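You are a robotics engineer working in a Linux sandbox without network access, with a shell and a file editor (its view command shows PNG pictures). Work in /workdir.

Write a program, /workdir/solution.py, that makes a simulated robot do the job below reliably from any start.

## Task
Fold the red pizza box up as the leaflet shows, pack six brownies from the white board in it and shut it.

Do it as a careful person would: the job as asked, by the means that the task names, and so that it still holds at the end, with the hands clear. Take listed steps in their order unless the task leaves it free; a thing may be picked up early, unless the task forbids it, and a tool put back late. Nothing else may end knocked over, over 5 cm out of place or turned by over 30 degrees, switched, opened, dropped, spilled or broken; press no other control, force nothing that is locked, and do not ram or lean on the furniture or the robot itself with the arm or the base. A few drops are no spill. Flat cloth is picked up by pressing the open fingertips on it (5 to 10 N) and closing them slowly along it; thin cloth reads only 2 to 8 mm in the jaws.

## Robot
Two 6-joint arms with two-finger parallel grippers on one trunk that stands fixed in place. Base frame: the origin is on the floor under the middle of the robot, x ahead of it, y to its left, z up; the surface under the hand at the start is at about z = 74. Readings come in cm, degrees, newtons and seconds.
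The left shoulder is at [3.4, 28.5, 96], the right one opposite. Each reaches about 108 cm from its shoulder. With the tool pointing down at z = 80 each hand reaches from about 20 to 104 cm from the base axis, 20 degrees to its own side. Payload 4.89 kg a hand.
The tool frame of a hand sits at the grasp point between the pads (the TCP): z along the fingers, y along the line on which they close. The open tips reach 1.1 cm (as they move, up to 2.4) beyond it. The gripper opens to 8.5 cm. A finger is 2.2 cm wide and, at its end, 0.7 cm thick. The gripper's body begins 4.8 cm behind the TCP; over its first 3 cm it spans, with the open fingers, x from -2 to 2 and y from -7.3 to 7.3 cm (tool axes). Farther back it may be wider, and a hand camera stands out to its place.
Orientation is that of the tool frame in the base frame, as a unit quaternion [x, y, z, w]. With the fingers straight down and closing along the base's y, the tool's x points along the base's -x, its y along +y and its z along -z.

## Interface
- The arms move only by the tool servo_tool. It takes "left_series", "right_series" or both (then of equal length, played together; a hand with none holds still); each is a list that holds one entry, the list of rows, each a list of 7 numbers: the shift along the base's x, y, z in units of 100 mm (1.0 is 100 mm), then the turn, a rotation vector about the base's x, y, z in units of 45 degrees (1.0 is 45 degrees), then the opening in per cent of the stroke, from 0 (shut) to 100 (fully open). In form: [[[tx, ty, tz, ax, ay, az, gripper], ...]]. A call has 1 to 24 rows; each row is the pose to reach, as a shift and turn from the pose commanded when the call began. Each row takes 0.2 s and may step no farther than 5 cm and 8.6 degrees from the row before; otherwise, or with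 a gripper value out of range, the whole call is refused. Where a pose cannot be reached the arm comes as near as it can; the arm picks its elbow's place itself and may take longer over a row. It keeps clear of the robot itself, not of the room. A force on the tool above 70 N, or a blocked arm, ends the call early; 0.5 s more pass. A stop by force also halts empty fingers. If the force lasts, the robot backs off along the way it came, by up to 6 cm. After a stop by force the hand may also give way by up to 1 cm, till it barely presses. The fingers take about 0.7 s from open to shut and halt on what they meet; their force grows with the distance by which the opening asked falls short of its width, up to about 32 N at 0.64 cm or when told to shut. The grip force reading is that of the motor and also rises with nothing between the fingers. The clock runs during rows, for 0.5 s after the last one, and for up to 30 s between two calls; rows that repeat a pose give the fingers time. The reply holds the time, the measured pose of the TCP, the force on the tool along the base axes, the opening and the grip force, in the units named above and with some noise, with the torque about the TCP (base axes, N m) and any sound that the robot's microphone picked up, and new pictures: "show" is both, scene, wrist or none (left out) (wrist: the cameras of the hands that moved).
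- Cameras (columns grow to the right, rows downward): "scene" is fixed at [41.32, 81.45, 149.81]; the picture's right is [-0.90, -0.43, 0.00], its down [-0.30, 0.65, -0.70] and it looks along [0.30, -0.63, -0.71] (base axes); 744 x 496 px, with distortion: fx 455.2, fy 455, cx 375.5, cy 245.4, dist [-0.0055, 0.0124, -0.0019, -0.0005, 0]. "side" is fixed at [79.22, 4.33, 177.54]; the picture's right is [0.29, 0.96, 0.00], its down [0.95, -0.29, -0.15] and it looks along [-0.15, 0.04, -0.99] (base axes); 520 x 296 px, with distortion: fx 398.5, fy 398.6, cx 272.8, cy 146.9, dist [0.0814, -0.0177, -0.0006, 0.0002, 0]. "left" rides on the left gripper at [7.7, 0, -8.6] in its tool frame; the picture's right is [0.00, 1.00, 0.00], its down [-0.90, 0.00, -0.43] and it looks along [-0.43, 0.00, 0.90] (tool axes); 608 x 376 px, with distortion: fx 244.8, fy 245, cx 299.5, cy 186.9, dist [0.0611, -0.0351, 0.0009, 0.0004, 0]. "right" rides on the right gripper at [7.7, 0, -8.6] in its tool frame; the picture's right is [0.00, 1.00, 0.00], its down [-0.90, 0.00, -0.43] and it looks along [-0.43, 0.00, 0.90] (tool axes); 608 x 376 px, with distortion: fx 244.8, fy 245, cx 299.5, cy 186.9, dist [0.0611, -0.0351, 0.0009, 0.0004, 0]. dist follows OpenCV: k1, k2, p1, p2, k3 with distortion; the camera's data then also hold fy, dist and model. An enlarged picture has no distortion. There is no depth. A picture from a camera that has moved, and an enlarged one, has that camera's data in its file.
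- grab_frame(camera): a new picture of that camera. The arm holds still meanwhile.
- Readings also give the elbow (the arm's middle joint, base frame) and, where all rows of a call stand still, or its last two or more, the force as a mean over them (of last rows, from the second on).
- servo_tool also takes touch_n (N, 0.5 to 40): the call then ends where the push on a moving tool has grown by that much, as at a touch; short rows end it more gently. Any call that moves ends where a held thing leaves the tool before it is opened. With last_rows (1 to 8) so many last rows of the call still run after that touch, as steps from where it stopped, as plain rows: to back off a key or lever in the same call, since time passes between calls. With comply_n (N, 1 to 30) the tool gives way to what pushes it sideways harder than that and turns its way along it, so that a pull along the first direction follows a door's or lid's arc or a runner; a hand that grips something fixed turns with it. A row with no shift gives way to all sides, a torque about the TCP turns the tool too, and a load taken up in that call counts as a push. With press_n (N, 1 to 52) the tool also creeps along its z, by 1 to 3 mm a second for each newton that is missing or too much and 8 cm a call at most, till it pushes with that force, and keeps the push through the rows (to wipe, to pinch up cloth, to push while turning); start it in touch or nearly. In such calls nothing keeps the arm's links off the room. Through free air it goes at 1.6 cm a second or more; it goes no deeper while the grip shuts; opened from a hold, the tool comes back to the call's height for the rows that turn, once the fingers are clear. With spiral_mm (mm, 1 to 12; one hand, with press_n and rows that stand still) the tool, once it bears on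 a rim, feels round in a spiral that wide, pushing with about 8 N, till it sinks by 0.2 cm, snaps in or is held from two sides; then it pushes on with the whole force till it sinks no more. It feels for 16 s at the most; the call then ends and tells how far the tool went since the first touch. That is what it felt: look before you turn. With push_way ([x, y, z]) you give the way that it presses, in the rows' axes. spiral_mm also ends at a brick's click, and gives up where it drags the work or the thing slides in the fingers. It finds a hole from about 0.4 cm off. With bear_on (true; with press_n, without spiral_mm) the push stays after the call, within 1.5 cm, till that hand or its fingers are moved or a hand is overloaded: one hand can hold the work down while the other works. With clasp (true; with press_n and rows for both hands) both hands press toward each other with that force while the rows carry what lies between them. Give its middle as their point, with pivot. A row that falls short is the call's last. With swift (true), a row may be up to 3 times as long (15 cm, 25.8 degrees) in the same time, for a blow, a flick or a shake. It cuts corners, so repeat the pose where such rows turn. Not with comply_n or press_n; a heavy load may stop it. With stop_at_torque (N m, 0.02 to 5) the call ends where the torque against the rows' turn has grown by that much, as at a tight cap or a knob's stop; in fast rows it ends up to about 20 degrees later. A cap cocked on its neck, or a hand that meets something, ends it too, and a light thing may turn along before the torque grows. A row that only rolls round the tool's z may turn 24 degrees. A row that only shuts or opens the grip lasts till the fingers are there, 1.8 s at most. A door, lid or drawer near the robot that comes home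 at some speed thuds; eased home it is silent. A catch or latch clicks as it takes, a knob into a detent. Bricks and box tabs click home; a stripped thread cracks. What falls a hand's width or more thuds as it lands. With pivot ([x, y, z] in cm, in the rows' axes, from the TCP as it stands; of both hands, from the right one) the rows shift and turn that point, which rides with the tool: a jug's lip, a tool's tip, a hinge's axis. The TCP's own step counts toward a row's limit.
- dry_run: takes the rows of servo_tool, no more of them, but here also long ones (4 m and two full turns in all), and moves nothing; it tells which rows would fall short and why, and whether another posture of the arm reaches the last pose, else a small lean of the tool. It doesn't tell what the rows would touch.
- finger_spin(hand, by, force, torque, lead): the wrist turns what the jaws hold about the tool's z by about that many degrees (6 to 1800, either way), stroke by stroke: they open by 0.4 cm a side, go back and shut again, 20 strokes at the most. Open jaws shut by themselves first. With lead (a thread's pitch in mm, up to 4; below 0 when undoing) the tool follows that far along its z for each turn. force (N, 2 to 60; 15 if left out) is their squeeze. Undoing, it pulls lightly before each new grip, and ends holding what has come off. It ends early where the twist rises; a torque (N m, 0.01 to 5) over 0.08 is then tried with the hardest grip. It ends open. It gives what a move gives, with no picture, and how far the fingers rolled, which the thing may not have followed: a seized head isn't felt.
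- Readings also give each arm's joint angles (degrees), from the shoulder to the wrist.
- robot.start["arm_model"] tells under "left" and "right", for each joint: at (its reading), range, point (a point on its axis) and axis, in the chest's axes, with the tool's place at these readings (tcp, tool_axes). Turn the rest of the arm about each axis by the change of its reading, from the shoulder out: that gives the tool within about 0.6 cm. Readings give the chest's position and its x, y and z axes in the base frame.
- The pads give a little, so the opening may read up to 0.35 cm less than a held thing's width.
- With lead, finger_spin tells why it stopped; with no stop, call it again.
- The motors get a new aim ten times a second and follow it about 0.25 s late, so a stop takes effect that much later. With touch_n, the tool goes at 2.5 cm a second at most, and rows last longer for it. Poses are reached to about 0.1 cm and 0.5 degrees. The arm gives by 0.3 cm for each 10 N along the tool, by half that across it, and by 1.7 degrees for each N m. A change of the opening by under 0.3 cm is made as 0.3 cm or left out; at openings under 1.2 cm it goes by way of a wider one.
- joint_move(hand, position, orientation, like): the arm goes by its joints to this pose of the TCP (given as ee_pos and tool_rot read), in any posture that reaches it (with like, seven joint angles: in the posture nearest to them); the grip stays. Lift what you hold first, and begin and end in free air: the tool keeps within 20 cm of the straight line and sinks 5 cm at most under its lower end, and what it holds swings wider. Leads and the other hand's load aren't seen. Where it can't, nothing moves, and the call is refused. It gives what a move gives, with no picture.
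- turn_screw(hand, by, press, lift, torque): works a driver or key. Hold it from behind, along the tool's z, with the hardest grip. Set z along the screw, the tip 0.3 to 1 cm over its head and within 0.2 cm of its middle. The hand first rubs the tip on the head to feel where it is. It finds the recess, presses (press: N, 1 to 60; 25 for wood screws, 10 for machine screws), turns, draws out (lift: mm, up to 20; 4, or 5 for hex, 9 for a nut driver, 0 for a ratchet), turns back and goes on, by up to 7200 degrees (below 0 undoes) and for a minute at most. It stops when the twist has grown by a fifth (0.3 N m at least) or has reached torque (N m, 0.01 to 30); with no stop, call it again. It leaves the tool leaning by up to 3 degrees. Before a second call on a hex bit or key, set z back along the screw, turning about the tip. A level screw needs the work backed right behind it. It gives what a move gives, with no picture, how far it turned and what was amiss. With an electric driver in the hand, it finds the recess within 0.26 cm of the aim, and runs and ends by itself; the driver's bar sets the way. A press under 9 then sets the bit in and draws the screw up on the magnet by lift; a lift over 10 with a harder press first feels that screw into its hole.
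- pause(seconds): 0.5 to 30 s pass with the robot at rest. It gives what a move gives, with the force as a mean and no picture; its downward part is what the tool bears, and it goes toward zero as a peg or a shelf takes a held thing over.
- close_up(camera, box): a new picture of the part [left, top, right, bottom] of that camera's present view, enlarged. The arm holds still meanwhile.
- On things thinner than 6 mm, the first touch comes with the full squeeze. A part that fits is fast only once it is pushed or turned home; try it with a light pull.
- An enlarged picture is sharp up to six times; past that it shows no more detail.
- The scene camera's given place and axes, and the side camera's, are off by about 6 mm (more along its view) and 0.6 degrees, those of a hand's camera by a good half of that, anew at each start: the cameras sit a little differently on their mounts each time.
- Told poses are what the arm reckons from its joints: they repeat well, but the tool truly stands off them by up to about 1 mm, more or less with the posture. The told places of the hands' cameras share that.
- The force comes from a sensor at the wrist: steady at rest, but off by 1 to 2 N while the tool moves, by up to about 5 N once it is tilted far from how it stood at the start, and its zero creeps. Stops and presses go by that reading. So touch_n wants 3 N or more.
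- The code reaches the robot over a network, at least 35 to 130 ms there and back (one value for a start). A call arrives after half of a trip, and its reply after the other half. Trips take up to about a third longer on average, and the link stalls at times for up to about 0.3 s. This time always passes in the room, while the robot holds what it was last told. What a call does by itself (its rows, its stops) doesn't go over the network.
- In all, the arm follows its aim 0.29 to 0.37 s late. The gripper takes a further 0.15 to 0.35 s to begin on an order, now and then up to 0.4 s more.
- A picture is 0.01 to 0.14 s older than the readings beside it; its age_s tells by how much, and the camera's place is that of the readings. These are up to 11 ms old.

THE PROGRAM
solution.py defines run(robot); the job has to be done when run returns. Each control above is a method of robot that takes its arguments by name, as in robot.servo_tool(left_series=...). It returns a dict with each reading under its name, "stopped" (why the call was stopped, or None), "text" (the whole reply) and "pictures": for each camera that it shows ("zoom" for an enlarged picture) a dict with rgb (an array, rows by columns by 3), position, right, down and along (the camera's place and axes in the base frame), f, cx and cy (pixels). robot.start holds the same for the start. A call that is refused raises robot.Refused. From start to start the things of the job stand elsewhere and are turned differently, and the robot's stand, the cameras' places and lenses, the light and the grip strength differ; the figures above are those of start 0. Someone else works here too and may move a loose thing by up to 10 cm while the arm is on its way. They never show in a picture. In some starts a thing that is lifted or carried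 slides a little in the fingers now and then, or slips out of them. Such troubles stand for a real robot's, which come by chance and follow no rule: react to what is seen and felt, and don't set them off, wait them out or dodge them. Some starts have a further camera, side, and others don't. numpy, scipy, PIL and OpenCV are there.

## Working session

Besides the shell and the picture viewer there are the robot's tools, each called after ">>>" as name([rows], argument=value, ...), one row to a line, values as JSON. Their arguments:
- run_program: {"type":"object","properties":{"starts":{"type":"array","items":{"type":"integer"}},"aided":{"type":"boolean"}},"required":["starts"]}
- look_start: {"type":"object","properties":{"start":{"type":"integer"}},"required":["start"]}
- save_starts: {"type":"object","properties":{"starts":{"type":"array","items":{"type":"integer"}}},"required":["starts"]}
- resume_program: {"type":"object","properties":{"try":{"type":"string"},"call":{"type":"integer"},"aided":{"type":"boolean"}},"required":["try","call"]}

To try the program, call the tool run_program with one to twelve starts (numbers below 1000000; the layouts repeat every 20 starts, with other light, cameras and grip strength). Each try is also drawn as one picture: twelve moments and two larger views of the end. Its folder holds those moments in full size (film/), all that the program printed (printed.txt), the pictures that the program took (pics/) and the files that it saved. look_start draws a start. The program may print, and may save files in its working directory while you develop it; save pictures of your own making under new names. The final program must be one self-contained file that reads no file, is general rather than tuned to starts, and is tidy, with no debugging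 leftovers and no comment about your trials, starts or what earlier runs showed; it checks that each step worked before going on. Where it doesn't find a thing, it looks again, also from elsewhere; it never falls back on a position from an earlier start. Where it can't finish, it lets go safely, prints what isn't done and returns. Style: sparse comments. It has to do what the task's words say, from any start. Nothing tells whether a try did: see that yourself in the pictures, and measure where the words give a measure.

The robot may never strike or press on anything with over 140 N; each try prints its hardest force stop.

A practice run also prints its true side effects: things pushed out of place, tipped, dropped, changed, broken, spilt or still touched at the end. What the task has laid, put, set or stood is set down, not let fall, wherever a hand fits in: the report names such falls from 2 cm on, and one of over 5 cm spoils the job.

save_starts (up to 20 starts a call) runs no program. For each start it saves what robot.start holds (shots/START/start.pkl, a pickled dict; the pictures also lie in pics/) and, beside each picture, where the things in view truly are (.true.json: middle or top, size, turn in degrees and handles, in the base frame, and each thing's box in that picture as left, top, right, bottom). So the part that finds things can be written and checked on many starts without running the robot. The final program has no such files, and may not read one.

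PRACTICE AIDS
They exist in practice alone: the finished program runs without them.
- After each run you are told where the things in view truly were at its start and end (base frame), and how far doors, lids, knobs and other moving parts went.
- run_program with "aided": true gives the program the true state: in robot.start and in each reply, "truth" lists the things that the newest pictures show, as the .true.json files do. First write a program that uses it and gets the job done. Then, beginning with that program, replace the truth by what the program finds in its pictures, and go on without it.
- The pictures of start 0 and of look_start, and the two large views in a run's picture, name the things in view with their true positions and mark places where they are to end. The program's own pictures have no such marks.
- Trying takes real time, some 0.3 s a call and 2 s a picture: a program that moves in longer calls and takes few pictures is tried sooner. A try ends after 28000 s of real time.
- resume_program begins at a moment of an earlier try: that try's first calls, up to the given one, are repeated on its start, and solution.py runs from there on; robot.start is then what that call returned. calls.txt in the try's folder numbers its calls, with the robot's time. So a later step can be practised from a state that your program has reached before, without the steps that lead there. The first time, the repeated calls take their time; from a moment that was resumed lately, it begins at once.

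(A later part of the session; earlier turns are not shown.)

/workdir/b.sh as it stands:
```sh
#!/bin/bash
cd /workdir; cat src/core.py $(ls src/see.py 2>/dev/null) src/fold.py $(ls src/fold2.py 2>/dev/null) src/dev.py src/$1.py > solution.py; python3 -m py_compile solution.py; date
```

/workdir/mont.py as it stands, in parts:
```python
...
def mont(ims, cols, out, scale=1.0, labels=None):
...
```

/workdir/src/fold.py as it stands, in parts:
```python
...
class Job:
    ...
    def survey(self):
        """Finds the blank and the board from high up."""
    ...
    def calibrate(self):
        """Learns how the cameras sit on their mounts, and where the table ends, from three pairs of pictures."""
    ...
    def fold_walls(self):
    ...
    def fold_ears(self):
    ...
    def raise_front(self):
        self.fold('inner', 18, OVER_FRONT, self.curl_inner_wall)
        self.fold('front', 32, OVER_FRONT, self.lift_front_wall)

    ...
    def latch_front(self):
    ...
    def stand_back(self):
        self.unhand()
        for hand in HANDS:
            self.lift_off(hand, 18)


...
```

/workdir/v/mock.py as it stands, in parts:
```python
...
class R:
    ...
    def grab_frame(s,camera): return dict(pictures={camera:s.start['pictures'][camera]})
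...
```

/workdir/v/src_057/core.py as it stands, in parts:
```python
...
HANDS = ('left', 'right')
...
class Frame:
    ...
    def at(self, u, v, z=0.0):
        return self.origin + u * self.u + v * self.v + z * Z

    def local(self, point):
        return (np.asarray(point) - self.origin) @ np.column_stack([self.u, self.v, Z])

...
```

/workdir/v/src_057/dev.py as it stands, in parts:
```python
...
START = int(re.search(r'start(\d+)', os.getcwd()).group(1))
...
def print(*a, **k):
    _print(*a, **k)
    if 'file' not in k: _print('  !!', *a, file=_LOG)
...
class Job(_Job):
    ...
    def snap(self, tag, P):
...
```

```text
truly, at the start (base frame, cm): red pizza box middle [48.3, 31.7, 74.1], turned -7.0 degrees; brownie middle [46.2, -1.1, 76.2], turned -178.0 degrees; red pizza box inside top [48.3, 31.9, 74.3], turned -7.0 degrees; brownie middle [47.9, -17.0, 76.2], turned -179.0 degrees; brownie middle [47.1, -9.1, 76.2], turned -169.0 degrees; brownie middle [39.1, -9.9, 76.2], turned -172.0 degrees; brownie middle [38.3, -2.0, 76.2], turned -171.0 degrees; brownie middle [40.0, -17.9, 76.2], turned -176.0 degrees; leaflet middle [74.7, 23.6, 87.3], turned -90.0 degrees; skinning box front clip middle [47.0, -25.1, 74.6], turned to 0.0 degrees (shut 0.0, open 90.0); skinning box left clip middle [57.3, -32.5, 74.6], turned to 0.0 degrees (shut 0.0, open 90.0); tea towel middle [75.5, -17.1, 76.0], its own corners [[76.9, -31.7, 74.1], [81.7, -18.0, 74.1], [70.2, -5.9, 74.1], [70.5, -16.1, 76.4]], 21% lying open; red pizza box right side middle [60.3, 30.3, 74.1], turned to 0.0 degrees (shut 90.0, open 0.0); skinning box lid middle [47.0, -32.5, 75.7], turned -180.0 degrees; white board middle [43.1, -9.5, 74.5], turned 6.0 degrees; red pizza box right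 front ear middle [58.8, 17.7, 74.1], turned to -0.0 degrees (shut 90.0, open 0.0)
truly, at the end (base frame, cm): red pizza box middle [46.8, 17.3, 74.1], turned -1.0 degrees; brownie middle [52.3, 21.4, 75.5], turned 179.0 degrees; red pizza box inside top [46.8, 17.4, 74.3], turned -1.0 degrees; brownie middle [41.6, 21.5, 75.5], turned 179.0 degrees; brownie middle [47.1, 21.5, 75.5], turned 179.0 degrees; brownie middle [52.3, 14.4, 75.5], turned 179.0 degrees; brownie middle [41.6, 14.6, 75.5], turned 179.0 degrees; brownie middle [46.8, 14.6, 75.5], turned 179.0 degrees; white board middle [43.1, -9.5, 74.5], turned 6.0 degrees; red pizza box lid middle [46.8, 17.7, 78.6], turned to 91.7 degrees (shut 90.0, open 0.0); red pizza box back wall middle [47.0, 27.4, 76.6], turned to 90.5 degrees (shut 90.0, open 0.0); red pizza box left back ear middle [40.0, 27.2, 76.6], turned to 90.4 degrees (shut 90.0, open 0.0); red pizza box left front ear middle [39.8, 7.6, 76.6], turned to 89.6 degrees (shut 90.0, open 0.0); red pizza box wall top middle [46.6, 7.4, 78.9], turned to 92.3 degrees (shut 90.0, open 0.0); red pizza box right back ear middle [53.9, 26.9, 76.6], turned to 90.4 degrees (shut 90.0, open 0.0); red pizza box left lid wing middle [37.5, 17.7, 76.7], turned to 87.8 degrees (shut 90.0, open 0.0)
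truly, parts that move: skinning box front clip turns from 0 (shut) to 90 (open) degrees: 0 at the start, 0 to 0 on the way, 0 at the end; skinning box left clip turns from 0 (shut) to 90 (open) degrees: 0 at the start, 0 to 0 on the way, 0 at the end; red pizza box right side turns from 90 (shut) to 0 (open) degrees: 0 at the start, 0 to 131.8 on the way, 89.4 at the end; red pizza box right front ear turns from 90 (shut) to 0 (open) degrees: -0 at the start, -0 to 136.3 on the way, 89.6 at the end; red pizza box front wall turns from 90 (shut) to 0 (open) degrees: -0 at the start, -0.1 to 93.1 on the way, 89.4 at the end; red pizza box right back ear turns from 90 (shut) to 0 (open) degrees: 0 at the start, 0 to 159.6 on the way, 90.4 at the end; red pizza box left side turns from 90 (shut) to 0 (open) degrees: 0 at the start, 0 to 130.6 on the way, 89.4 at the end; red pizza box wall top turns from 90 (shut) to 0 (open) degrees: -0 at the start, -1.5 to 94.4 on the way, 92.3 at the end
inner wall: stopped in row 7 (left hand): the force on the tool passed its limit at 72 N (the readings are from after the stop); the commanded pose is now the measured one
The box is folded, packed with six brownies and shut.

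start 159: the program ran to its end; ended at 572 s after 350 calls; force stops 0; side effects: none; picture: runs/058_start159/film.png
truly, at the start (base frame, cm): red pizza box middle [63.1, 19.7, 74.1], turned -5.0 degrees; brownie middle [56.5, -18.9, 76.2], turned 98.0 degrees; red pizza box inside top [63.1, 19.9, 74.3], turned -5.0 degrees; brownie middle [70.3, -7.5, 76.2], turned 106.0 degrees; brownie middle [54.7, -11.1, 76.2], turned 101.0 degrees; brownie middle [62.5, -9.3, 76.2], turned 105.0 degrees; brownie middle [64.3, -17.1, 76.2], turned 108.0 degrees; brownie middle [72.1, -15.3, 76.2], turned 99.0 degrees; skinning box front clip middle [62.0, -30.1, 74.6], turned to 0.0 degrees (shut 0.0, open 90.0); white board middle [63.4, -13.2, 74.5], turned -77.0 degrees; red pizza box back wall middle [64.2, 32.2, 74.1], turned to -0.0 degrees (shut 90.0, open 0.0); skinning box right clip middle [51.7, -37.5, 74.6], turned to 0.0 degrees (shut 0.0, open 90.0); red pizza box right side middle [75.1, 18.7, 74.1], turned to 0.0 degrees (shut 90.0, open 0.0); leaflet middle [90.3, 18.9, 87.3], turned -90.0 degrees; skinning box lid middle [62.0, -37.5, 75.7], turned -180.0 degrees; red pizza box right back ear middle [76.2, 31.2, 74.1], turned to 0.0 degrees (shut 90.0, open 0.0)
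truly, at the end (base frame, cm): red pizza box middle [58.2, 12.5, 74.1], turned 0.0 degrees; brownie middle [63.7, 16.6, 75.5], turned 90.0 degrees; red pizza box inside top [58.2, 12.7, 74.3], turned 0.0 degrees; brownie middle [52.9, 16.6, 75.5], turned 90.0 degrees; brownie middle [58.4, 16.6, 75.5], turned 90.0 degrees; brownie middle [63.8, 9.7, 75.5], turned 90.0 degrees; brownie middle [53.0, 9.7, 75.5], turned 90.0 degrees; brownie middle [58.4, 9.7, 75.5], turned 91.0 degrees; red pizza box lid middle [58.2, 13.0, 78.6], turned to 91.6 degrees (shut 90.0, open 0.0); red pizza box back wall middle [58.2, 22.7, 76.6], turned to 90.5 degrees (shut 90.0, open 0.0); red pizza box left back ear middle [51.2, 22.3, 76.6], turned to 91.0 degrees (shut 90.0, open 0.0); red pizza box left front ear middle [51.5, 2.7, 76.6], turned to 89.6 degrees (shut 90.0, open 0.0); red pizza box wall top middle [58.3, 2.7, 78.9], turned to 92.4 degrees (shut 90.0, open 0.0); red pizza box right back ear middle [65.2, 22.3, 76.6], turned to 91.0 degrees (shut 90.0, open 0.0); red pizza box left lid wing middle [49.0, 12.7, 76.7], turned to 87.8 degrees (shut 90.0, open 0.0); red pizza box left side middle [48.6, 12.5, 76.6], turned to 89.4 degrees (shut 90.0, open 0.0)
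truly, parts that move: skinning box front clip turns from 0 (shut) to 90 (open) degrees: 0 at the start, 0 to 0 on the way, 0 at the end; red pizza box back wall turns from 90 (shut) to 0 (open) degrees: -0 at the start, -0.4 to 90.5 on the way, 90.5 at the end; skinning box right clip turns from 0 (shut) to 90 (open) degrees: 0 at the start, 0 to 0 on the way, 0 at the end; red pizza box right side turns from 90 (shut) to 0 (open) degrees: 0 at the start, 0 to 130.4 on the way, 89.4 at the end; red pizza box right back ear turns from 90 (shut) to 0 (open) degrees: 0 at the start, 0 to 160 on the way, 91 at the end; red pizza box left back ear turns from 90 (shut) to 0 (open) degrees: 0 at the start, 0 to 159.9 on the way, 91 at the end; red pizza box left side turns from 90 (shut) to 0 (open) degrees: 0 at the start, 0 to 131.8 on the way, 89.4 at the end; red pizza box left lid wing turns from 90 (shut) to 0 (open) degrees: 0 at the start, 0 to 112.4 on the way, 87.8 at the end
The box is folded, packed with six brownies and shut.

start 7204: the program ran to its end; ended at 610 s after 353 calls; force stops 0; side effects: none; picture: runs/058_start7204/film.png
truly, at the start (base frame, cm): red pizza box middle [68.5, 15.8, 74.1], turned 7.0 degrees; brownie middle [71.5, -24.5, 76.2], turned 87.0 degrees; red pizza box inside top [68.5, 15.9, 74.3], turned 7.0 degrees; brownie middle [64.7, -15.4, 76.2], turned 80.0 degrees; brownie middle [63.5, -23.3, 76.2], turned 77.0 degrees; brownie middle [80.6, -17.7, 76.2], turned 85.0 degrees; brownie middle [72.6, -16.6, 76.2], turned 84.0 degrees; brownie middle [79.4, -25.7, 76.2], turned 78.0 degrees; skinning box right clip middle [56.7, -42.5, 74.6], turned to 0.0 degrees (shut 0.0, open 90.0); skinning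 box front clip middle [67.0, -35.1, 74.6], turned to 0.0 degrees (shut 0.0, open 90.0); red pizza box back wall middle [66.9, 28.2, 74.1], turned to -0.0 degrees (shut 90.0, open 0.0); red pizza box left back ear middle [55.0, 26.6, 74.1], turned to 0.0 degrees (shut 90.0, open 0.0); red pizza box left side middle [56.6, 14.2, 74.1], turned to 0.0 degrees (shut 90.0, open 0.0); skinning box lid middle [67.0, -42.5, 75.7], turned -180.0 degrees; skinning box back clip middle [67.0, -49.8, 74.6], turned to 0.0 degrees (shut 0.0, open 90.0); red pizza box right back ear middle [78.9, 29.7, 74.1], turned to 0.0 degrees (shut 90.0, open 0.0)
truly, at the end (base frame, cm): red pizza box middle [62.8, 4.8, 74.1], turned -1.0 degrees; brownie middle [68.3, 8.8, 75.5], turned 88.0 degrees; red pizza box inside top [62.8, 4.9, 74.3], turned -1.0 degrees; brownie middle [57.4, 9.0, 75.5], turned 88.0 degrees; brownie middle [62.9, 8.8, 75.5], turned 89.0 degrees; brownie middle [68.4, 1.9, 75.5], turned 89.0 degrees; brownie middle [57.6, 2.1, 75.5], turned 89.0 degrees; brownie middle [62.7, 2.0, 75.5], turned 89.0 degrees; red pizza box lid middle [62.9, 5.2, 78.6], turned to 91.6 degrees (shut 90.0, open 0.0); red pizza box back wall middle [63.0, 14.9, 76.6], turned to 90.5 degrees (shut 90.0, open 0.0); red pizza box left back ear middle [56.1, 14.6, 76.6], turned to 91.1 degrees (shut 90.0, open 0.0); red pizza box left front ear middle [55.9, -5.0, 76.6], turned to 89.6 degrees (shut 90.0, open 0.0); red pizza box wall top middle [62.7, -5.1, 78.9], turned to 92.5 degrees (shut 90.0, open 0.0); red pizza box left lid wing middle [53.6, 5.1, 76.7], turned to 87.8 degrees (shut 90.0, open 0.0); red pizza box left side middle [53.2, 4.9, 76.6], turned to 89.5 degrees (shut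 90.0, open 0.0); red pizza box front wall middle [62.7, -5.4, 76.6], turned to 89.4 degrees (shut 90.0, open 0.0)
truly, parts that move: skinning box right clip turns from 0 (shut) to 90 (open) degrees: 0 at the start, 0 to 0 on the way, 0 at the end; skinning box front clip turns from 0 (shut) to 90 (open) degrees: 0 at the start, 0 to 0 on the way, 0 at the end; red pizza box back wall turns from 90 (shut) to 0 (open) degrees: -0 at the start, -0.4 to 90.5 on the way, 90.5 at the end; red pizza box left back ear turns from 90 (shut) to 0 (open) degrees: 0 at the start, 0 to 159.8 on the way, 91.1 at the end; red pizza box left side turns from 90 (shut) to 0 (open) degrees: 0 at the start, 0 to 132.5 on the way, 89.5 at the end; skinning box back clip turns from 0 (shut) to 90 (open) degrees: 0 at the start, 0 to 0 on the way, 0 at the end; red pizza box right back ear turns from 90 (shut) to 0 (open) degrees: 0 at the start, 0 to 158.9 on the way, 90.6 at the end; red pizza box right side turns from 90 (shut) to 0 (open) degrees: 0 at the start, 0 to 129.6 on the way, 89.4 at the end
The box is folded, packed with six brownies and shut.

start 31415: the program ran to its end; ended at 562 s after 346 calls; force stops 0; side effects: none; picture: runs/058_start31415/film.png
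truly, at the start (base frame, cm): red pizza box middle [56.1, 23.9, 74.1], turned 14.0 degrees; brownie middle [53.0, -9.0, 76.2], turned 92.0 degrees; red pizza box inside top [56.1, 24.1, 74.3], turned 14.0 degrees; brownie middle [53.6, -17.0, 76.2], turned 89.0 degrees; brownie middle [61.6, -16.4, 76.2], turned 99.0 degrees; brownie middle [69.0, -7.8, 76.2], turned 97.0 degrees; brownie middle [61.0, -8.4, 76.2], turned 96.0 degrees; brownie middle [69.6, -15.8, 76.2], turned 90.0 degrees; red pizza box right side middle [67.8, 26.8, 74.1], turned to 0.0 degrees (shut 90.0, open 0.0); leaflet middle [84.8, 19.7, 87.3], turned -91.0 degrees; red pizza box right back ear middle [64.8, 38.9, 74.1], turned to 0.0 degrees (shut 90.0, open 0.0); red pizza box right front ear middle [70.9, 14.4, 74.1], turned to -0.0 degrees (shut 90.0, open 0.0); red pizza box back wall middle [53.1, 36.1, 74.1], turned to -0.0 degrees (shut 90.0, open 0.0); red pizza box front wall middle [59.1, 11.7, 74.1], turned to -0.0 degrees (shut 90.0, open 0.0); skinning box front clip middle [57.0, -30.1, 74.6], turned to 0.0 degrees (shut 0.0, open 90.0); red pizza box wall top middle [59.8, 9.0, 74.1], turned to -0.0 degrees (shut 90.0, open 0.0)
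truly, at the end (base frame, cm): red pizza box middle [53.4, 11.6, 74.1], turned -2.0 degrees; brownie middle [59.0, 15.8, 75.5], turned 89.0 degrees; red pizza box inside top [53.4, 11.7, 74.3], turned -2.0 degrees; brownie middle [48.1, 16.1, 75.5], turned 89.0 degrees; brownie middle [53.5, 16.0, 75.5], turned 88.0 degrees; brownie middle [58.7, 8.7, 75.5], turned 88.0 degrees; brownie middle [48.0, 9.1, 75.5], turned 88.0 degrees; brownie middle [53.4, 8.9, 75.5], turned 88.0 degrees; red pizza box lid middle [53.4, 12.0, 78.6], turned to 91.6 degrees (shut 90.0, open 0.0); red pizza box back wall middle [53.7, 21.7, 76.6], turned to 90.5 degrees (shut 90.0, open 0.0); red pizza box left back ear middle [46.7, 21.6, 76.6], turned to 90.5 degrees (shut 90.0, open 0.0); red pizza box left front ear middle [46.4, 1.9, 76.6], turned to 89.6 degrees (shut 90.0, open 0.0); red pizza box wall top middle [53.1, 1.7, 78.9], turned to 92.4 degrees (shut 90.0, open 0.0); red pizza box right back ear middle [60.6, 21.1, 76.6], turned to 92.0 degrees (shut 90.0, open 0.0); red pizza box left lid wing middle [44.1, 12.0, 76.7], turned to 87.8 degrees (shut 90.0, open 0.0); red pizza box left side middle [43.7, 11.8, 76.6], turned to 89.4 degrees (shut 90.0, open 0.0)
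truly, parts that move: red pizza box right side turns from 90 (shut) to 0 (open) degrees: 0 at the start, 0 to 130.6 on the way, 89.4 at the end; red pizza box right back ear turns from 90 (shut) to 0 (open) degrees: 0 at the start, 0 to 161.4 on the way, 92 at the end; red pizza box right front ear turns from 90 (shut) to 0 (open) degrees: -0 at the start, -0 to 138 on the way, 89.6 at the end; red pizza box back wall turns from 90 (shut) to 0 (open) degrees: -0 at the start, -0.4 to 90.5 on the way, 90.5 at the end; red pizza box front wall turns from 90 (shut) to 0 (open) degrees: -0 at the start, -0.1 to 91.8 on the way, 89.4 at the end; skinning box front clip turns from 0 (shut) to 90 (open) degrees: 0 at the start, 0 to 0 on the way, 0 at the end; red pizza box wall top turns from 90 (shut) to 0 (open) degrees: -0 at the start, -2 to 94.5 on the way, 92.4 at the end; red pizza box left back ear turns from 90 (shut) to 0 (open) degrees: 0 at the start, 0 to 158.8 on the way, 90.5 at the end
The box is folded, packed with six brownies and shut.

start 500018: the program ran to its end; ended at 611 s after 367 calls; force stops 1, the hardest at 74 N; side effects: none; picture: runs/058_start500018/film.png
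truly, at the start (base frame, cm): red pizza box middle [48.3, 31.7, 74.1], turned -7.0 degrees; brownie middle [46.2, -1.1, 76.2], turned -178.0 degrees; red pizza box inside top [48.3, 31.9, 74.3], turned -7.0 degrees; brownie middle [47.9, -17.0, 76.2], turned -179.0 degrees; brownie middle [47.1, -9.1, 76.2], turned -169.0 degrees; brownie middle [39.1, -9.9, 76.2], turned -172.0 degrees; brownie middle [38.3, -2.0, 76.2], turned -171.0 degrees; brownie middle [40.0, -17.9, 76.2], turned -176.0 degrees; tea towel middle [75.5, -17.1, 76.0], its own corners [[76.9, -31.7, 74.1], [81.7, -18.0, 74.1], [70.2, -5.9, 74.1], [70.5, -16.1, 76.4]], 21% lying open; leaflet middle [74.7, 23.6, 87.3], turned -90.0 degrees; skinning box left clip middle [57.3, -32.5, 74.6], turned to 0.0 degrees (shut 0.0, open 90.0); red pizza box right side middle [60.3, 30.3, 74.1], turned to 0.0 degrees (shut 90.0, open 0.0); red pizza box right front ear middle [58.8, 17.7, 74.1], turned to -0.0 degrees (shut 90.0, open 0.0); red pizza box front wall middle [46.8, 19.2, 74.1], turned to -0.0 degrees (shut 90.0, open 0.0); red pizza box right back ear middle [61.7, 42.8, 74.1], turned to 0.0 degrees (shut 90.0, open 0.0); skinning box front clip middle [47.0, -25.1, 74.6], turned to 0.0 degrees (shut 0.0, open 90.0)
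truly, at the end (base frame, cm): red pizza box middle [46.5, 18.0, 74.1], turned -1.0 degrees; brownie middle [52.0, 22.3, 75.5], turned 178.0 degrees; red pizza box inside top [46.5, 18.2, 74.3], turned -1.0 degrees; brownie middle [41.4, 22.5, 75.5], turned 178.0 degrees; brownie middle [46.6, 22.4, 75.5], turned 180.0 degrees; brownie middle [51.8, 15.2, 75.5], turned 178.0 degrees; brownie middle [41.0, 15.6, 75.5], turned 178.0 degrees; brownie middle [46.5, 15.4, 75.5], turned 179.0 degrees; white board middle [43.1, -9.5, 74.5], turned 6.0 degrees; red pizza box lid middle [46.5, 18.5, 78.6], turned to 91.6 degrees (shut 90.0, open 0.0); red pizza box back wall middle [46.7, 28.2, 76.6], turned to 90.5 degrees (shut 90.0, open 0.0); red pizza box left back ear middle [39.8, 28.0, 76.6], turned to 90.1 degrees (shut 90.0, open 0.0); red pizza box left front ear middle [39.5, 8.4, 76.6], turned to 89.6 degrees (shut 90.0, open 0.0); red pizza box wall top middle [46.2, 8.2, 78.9], turned to 92.3 degrees (shut 90.0, open 0.0); red pizza box left lid wing middle [37.2, 18.5, 76.7], turned to 87.8 degrees (shut 90.0, open 0.0); red pizza box front wall middle [46.2, 7.9, 76.6], turned to 89.4 degrees (shut 90.0, open 0.0)
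truly, parts that move: skinning box left clip turns from 0 (shut) to 90 (open) degrees: 0 at the start, 0 to 0 on the way, 0 at the end; red pizza box right side turns from 90 (shut) to 0 (open) degrees: 0 at the start, 0 to 130.8 on the way, 89.4 at the end; red pizza box right front ear turns from 90 (shut) to 0 (open) degrees: -0 at the start, -0 to 137.2 on the way, 89.6 at the end; red pizza box front wall turns from 90 (shut) to 0 (open) degrees: -0 at the start, -0.1 to 93.5 on the way, 89.4 at the end; red pizza box right back ear turns from 90 (shut) to 0 (open) degrees: 0 at the start, 0 to 160 on the way, 90.9 at the end; skinning box front clip turns from 0 (shut) to 90 (open) degrees: 0 at the start, 0 to 0 on the way, 0 at the end; red pizza box wall top turns from 90 (shut) to 0 (open) degrees: -0 at the start, -1.7 to 94.2 on the way, 92.3 at the end; red pizza box left side turns from 90 (shut) to 0 (open) degrees: 0 at the start, 0 to 131.6 on the way, 89.4 at the end
inner wall: stopped in row 7 (left hand): the force on the tool passed its limit at 74 N (the readings are from after the stop); the commanded pose is now the measured one
The box is folded, packed with six brownies and shut.

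start 86423: the program ran to its end; ended at 584 s after 347 calls; force stops 0; side effects: none; picture: runs/058_start86423/film.png
truly, at the start (base frame, cm): red pizza box middle [60.9, 14.8, 74.1], turned -2.0 degrees; brownie middle [47.8, -22.4, 76.2], turned 88.0 degrees; red pizza box inside top [60.9, 15.0, 74.3], turned -2.0 degrees; brownie middle [55.8, -21.9, 76.2], turned 98.0 degrees; brownie middle [63.8, -21.5, 76.2], turned 89.0 degrees; brownie middle [47.3, -14.4, 76.2], turned 91.0 degrees; brownie middle [55.3, -13.9, 76.2], turned 95.0 degrees; brownie middle [63.3, -13.5, 76.2], turned 96.0 degrees; skinning box front clip middle [57.0, -35.1, 74.6], turned to 0.0 degrees (shut 0.0, open 90.0); skinning box lid middle [57.0, -42.5, 75.7], turned -180.0 degrees; skinning box right clip middle [46.7, -42.5, 74.6], turned to 0.0 degrees (shut 0.0, open 90.0); white board middle [55.6, -17.9, 74.5], turned -87.0 degrees; skinning box left clip middle [67.3, -42.5, 74.6], turned to 0.0 degrees (shut 0.0, open 90.0); skinning box back clip middle [57.0, -49.8, 74.6], turned to 0.0 degrees (shut 0.0, open 90.0); red pizza box front wall middle [60.5, 2.2, 74.1], turned to -0.0 degrees (shut 90.0, open 0.0); leaflet middle [85.4, 16.0, 87.3], turned -93.0 degrees
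truly, at the end (base frame, cm): red pizza box middle [52.1, 6.8, 74.1], turned -2.0 degrees; brownie middle [57.7, 10.9, 75.5], turned 87.0 degrees; red pizza box inside top [52.1, 6.9, 74.3], turned -2.0 degrees; brownie middle [46.9, 11.5, 75.5], turned 88.0 degrees; brownie middle [52.4, 11.1, 75.5], turned 88.0 degrees; brownie middle [57.5, 4.0, 75.5], turned 87.0 degrees; brownie middle [46.7, 4.5, 75.5], turned 87.0 degrees; brownie middle [52.1, 4.2, 75.5], turned 87.0 degrees; red pizza box lid middle [52.1, 7.2, 78.6], turned to 91.7 degrees (shut 90.0, open 0.0); red pizza box back wall middle [52.5, 16.9, 76.6], turned to 90.5 degrees (shut 90.0, open 0.0); red pizza box left back ear middle [45.5, 16.9, 76.6], turned to 90.3 degrees (shut 90.0, open 0.0); red pizza box left front ear middle [44.9, -2.8, 76.6], turned to 89.6 degrees (shut 90.0, open 0.0); red pizza box wall top middle [51.6, -3.1, 78.9], turned to 92.6 degrees (shut 90.0, open 0.0); white board middle [55.6, -17.9, 74.5], turned -87.0 degrees; red pizza box right back ear middle [59.4, 16.3, 76.6], turned to 90.1 degrees (shut 90.0, open 0.0); red pizza box left lid wing middle [42.8, 7.4, 76.7], turned to 87.8 degrees (shut 90.0, open 0.0)
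truly, parts that move: skinning box front clip turns from 0 (shut) to 90 (open) degrees: 0 at the start, 0 to 0 on the way, 0 at the end; skinning box right clip turns from 0 (shut) to 90 (open) degrees: 0 at the start, 0 to 0 on the way, 0 at the end; skinning box left clip turns from 0 (shut) to 90 (open) degrees: 0 at the start, 0 to 0 on the way, 0 at the end; skinning box back clip turns from 0 (shut) to 90 (open) degrees: 0 at the start, 0 to 0 on the way, 0 at the end; red pizza box front wall turns from 90 (shut) to 0 (open) degrees: -0 at the start, -0.1 to 93 on the way, 89.4 at the end; red pizza box right side turns from 90 (shut) to 0 (open) degrees: 0 at the start, 0 to 130.1 on the way, 89.5 at the end; red pizza box wall top turns from 90 (shut) to 0 (open) degrees: -0 at the start, -2.1 to 94.6 on the way, 92.6 at the end; red pizza box left back ear turns from 90 (shut) to 0 (open) degrees: 0 at the start, 0 to 158.7 on the way, 90.3 at the end
The box is folded, packed with six brownies and shut.
```

```bash
cd /workdir && python3 - <<'E'
import glob,cv2
from mont import mont
ims=[];lab=[]
for s in [152,153,154,155,156,157,158,159,7204,31415,500018,86423]:
    f=sorted(glob.glob(f'runs/058_start{s}/film/*.png'))[-1]
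    ims.append(cv2.imread(f));lab.append(s)
ps=sorted(glob.glob('runs/058_start153/pics/*.png'))
print(len(ps),ps[-6:])
for f in ps[-4:]:
    ims.append(cv2.imread(f));lab.append('153 '+f.split('/')[-1])
mont(ims,4,'v/end058.png',0.58,lab)
E
for s in 154 156 157 158 500018; do echo == $s; grep -n -i -B3 -A3 -E "stop|force" runs/058_start$s/calls.txt | head -30; done; cat src/dev.py
```

```text
89 ['runs/058_start153/pics/374_right.png', 'runs/058_start153/pics/376_right.png', 'runs/058_start153/pics/378_right.png', 'runs/058_start153/pics/382_right.png', 'runs/058_start153/pics/384_right.png', 'runs/058_start153/pics/404_left.png']
== 154
== 156
== 157
== 158
== 500018


import os, pickle, time, traceback
np.set_printoptions(precision=2, suppress=True, linewidth=200)
_LOG = open('log.txt', 'w', buffering=1)
START = int(re.search(r'start(\d+)', os.getcwd()).group(1))
_NAMES = {'left side': 'near wall', 'right side': 'far wall', 'left front ear': 'near front ear', 'right front ear': 'far front ear', 'left back ear': 'near back ear', 'right back ear': 'far back ear', 'front wall': 'front', 'wall top': 'top', 'inner wall': 'inner', 'back wall': 'back', 'lid': 'lid', 'left lid wing': 'near wing', 'right lid wing': 'far wing', 'lid flap': 'flap'}
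def _abbr(n): return ''.join(w[0] for w in n.split()).upper() + ('g' if 'wing' in n else '') if ' ' in n else n
def note(*a): print('   ', *[np.round(x, 2) if isinstance(x, (float, np.ndarray)) else x for x in a], file=_LOG)
_print = print
def print(*a, **k):
    _print(*a, **k)
    if 'file' not in k: _print('  !!', *a, file=_LOG)
def _proj(c, P):
    d = np.asarray(P, float) - c['position']; z = max(d @ c['along'], 1e-3)
    return c['cx'] + c['f'] * (d @ c['right']) / z, c['cy'] + c['f'] * (d @ c['down']) / z
def _true(truth):
    T = {t['name']: t for t in truth or []}
    return T.get('red pizza box'), {_NAMES[k[14:]]: t['now'] for k, t in T.items() if k.startswith('red') and k[14:] in _NAMES and 'now' in t}
_Job = Job
class Job(_Job):
    snaps, cam, half, nview = True, 'scene', 17, 0
    def log(self, tag, hand):
        a = self.arms; b = self.box; r = a.reading; M = np.column_stack([b.u, b.v, Z])
        extra = [l[:100] for l in r['text'].split('\n')[1:] if 'heard' in l]
        print(f"{r['time']:.0f} {tag} {hand[0]} tip={b.local(a.tip(hand))} F={np.round(a.force(hand) @ M,1)} op={a.opening(hand)} gf={r[hand+'_finger_force']} oF={np.round(a.force(HANDS[hand=='left']) @ M,0)}", (r['stopped'] or '')[:60], *extra, file=_LOG)
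    def view(self, hand):
        r = self.robot.grab_frame(camera=hand); p = r['pictures'][hand]; self.nview += 1
        v = View(hand, p, self.mounts[hand]); v.truth, v.n = r.get('truth'), self.nview
        q = dict(p); q['png'] = cv2.imencode('.png', q.pop('rgb')[..., ::-1])[1]
        state = dict(box=self.box and (*self.box.origin[:2], self.box.yaw), angles=self.angles, fixed=self.fixed, mounts=self.mounts, edge=self.edge, board=self.board, board_reach=self.board_reach, holder=self.holder, vacated=self.vacated, filled=self.filled)
        pickle.dump(dict(hand=hand, pic=q, truth=v.truth, state=state, time=self.arms.reading['time'], aim={h: (a[0], a[1].as_quat(), a[2]) for h, a in self.arms.aim.items()}), open(f'view{self.nview:03d}.pkl', 'wb'))
        return v
    def compare(self, view, m, creases):
        b, ta = _true(view.truth)
        err = '' if b is None else f"err={m.box.origin[:2] - b['centre'][:2]} {m.box.yaw - b['yaw']:.1f}"
        ang = ' '.join(f"{_abbr(n)}={m.angles[n]:.0f}/{ta.get(n, float('nan')):.0f}" for n in CREASES if n in creases or abs(m.angles[n] - ta.get(n, m.angles[n])) > 5)
        print(f"{self.arms.reading['time']:.0f} look#{view.n} {view.hand[0]} {m.box.origin[:2]} {m.box.yaw:.1f} q={m.agreeing}/{m.expected}={m.agreeing / max(1, m.expected):.2f} d={m.doubt:.2f} {err} {ang}", file=_LOG)
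    def snap(self, tag, P):
        if not self.snaps: return
        if not hasattr(self, 'cams'): self.cams = self.robot.start.get('pictures', {}).get(self.cam) or self.robot.grab_frame(camera=self.cam)['pictures'][self.cam]; self.nsnap = 0
        c = self.cams; u, v = _proj(c, P); w = self.half * c['f'] / np.linalg.norm(P - c['position'])
        H, W = c['rgb'].shape[:2]; h = w * H / W; u = np.clip(u, w, W - w); v = np.clip(v, h, H - h)
        r = self.robot.close_up(camera=self.cam, box=[int(max(0, u - w)), int(max(0, v - h)), int(min(W, u + w)), int(min(H, v + h))])
        self.nsnap += 1
        cv2.imwrite(f"s{self.nsnap:02d}_{tag.replace(' ', '_')}.jpg", r['pictures']['zoom']['rgb'][..., ::-1])
        b, ta = _true(r.get('truth'))
        print(f"    [{self.nsnap}] {tag}:", ' '.join(f'{_abbr(n)}={a:.0f}' for n, a in ta.items() if n not in self.fixed), b and (b['centre'], b['yaw'], b['tilt']), file=_LOG)
    def stand_back(self):
        super().stand_back()
        if self.box: self.snap('end', self.box.at(0, 0, 3))

def resumed(robot, path):
    if 'left_ee_pos' not in robot.start:
        robot.start.update({k: v for k, v in robot.pause(seconds=0.5).items() if k != 'pictures'})
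    job = Job(robot); d = pickle.load(open(path, 'rb')); s = d['state']
    job.__dict__.update(s); job.box = Frame(*s['box'], TABLE)
    for h in HANDS: job.arms.aim[h] = (*job.arms.aim[h][:2], d['aim'][h][2])
    return job
_run = run
def run(robot):
    try: (globals().get('main') or _run)(robot)
    except Exception: print(traceback.format_exc()); raise
```

View /workdir/v/end058.png

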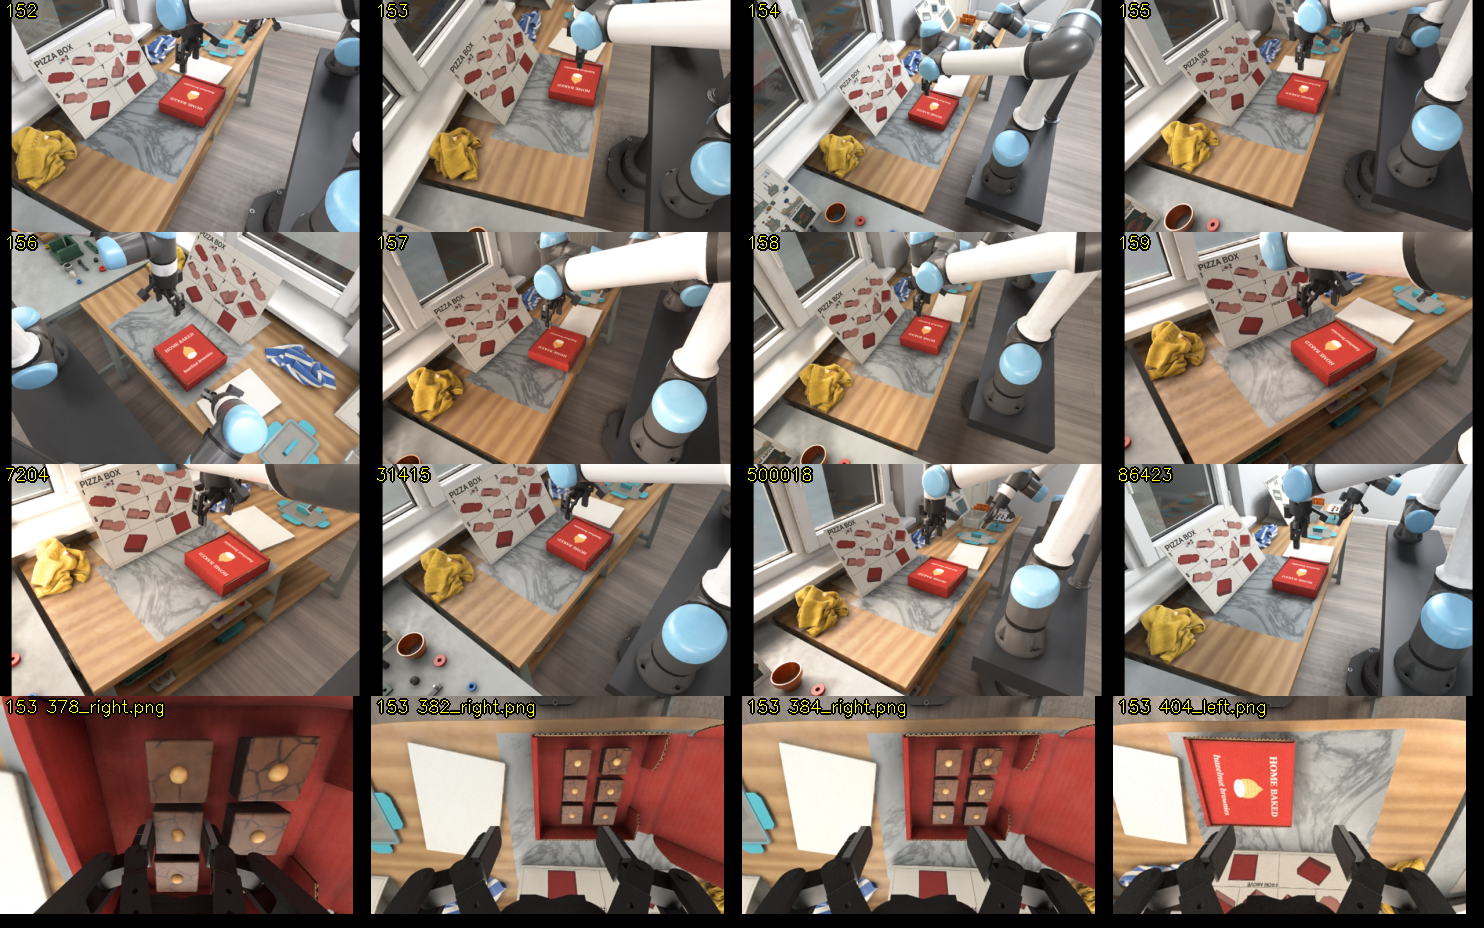

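```bash
cd /workdir && cat > src/p1.py <<'E'
import inspect
def main(robot):
    job = Job(robot); job.snaps = False
    servo = robot.servo_tool
    class Tap:
        def __getattr__(self, n): return getattr(robot, n)
        def servo_tool(self, **k):
            r = servo(**k); b = job.box
            who = [f'{f.function}:{f.lineno}' for f in inspect.stack()[1:5] if f.function not in ('play', 'move', 'together', 'grip', 'press')][0]
            if b is not None:
                M = np.column_stack([b.u, b.v, Z])
                s = ' '.join(f"{h[0]} p={b.local(r[h+'_ee_pos']).round(1)} F={(np.array(r[h+'_force']) @ M).round(0)}" for h in HANDS)
                print(f"      T {r['time']:.1f} {who} n={max(len(v[0]) for n, v in k.items() if 'series' in n)} {[n[0] for n in k if 'series' in n]} {s}", (r['stopped'] or '')[:70], file=_LOG)
            if r['stopped'] and 'limit' in r['stopped']:
                print(r['text'], file=_LOG)
                pickle.dump(dict(k=k, aim={h: (a[0], a[1].as_quat(), a[2]) for h, a in job.arms.aim.items()}, r={n: v for n, v in r.items() if n != 'pictures'}), open(f"stop{r['time']:.0f}.pkl", 'wb'))
                for c in ('scene', 'left', 'right'):
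                    cv2.imwrite(f"stop{r['time']:.0f}_{c}.jpg", robot.grab_frame(camera=c)['pictures'][c]['rgb'][..., ::-1])
                job.snaps = True; job.half = 30; job.snap('stop', b.at(0, 0, 8)); job.snaps = False
            return r
    job.arms.robot = Tap()
    job.survey(); job.calibrate(); job.fold_walls()
    if START % 20 == 18:
        job.fold_ears(); job.raise_front(); job.latch_front()
    job.stand_back()
E
./b.sh p1
```

```text
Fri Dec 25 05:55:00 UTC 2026
```

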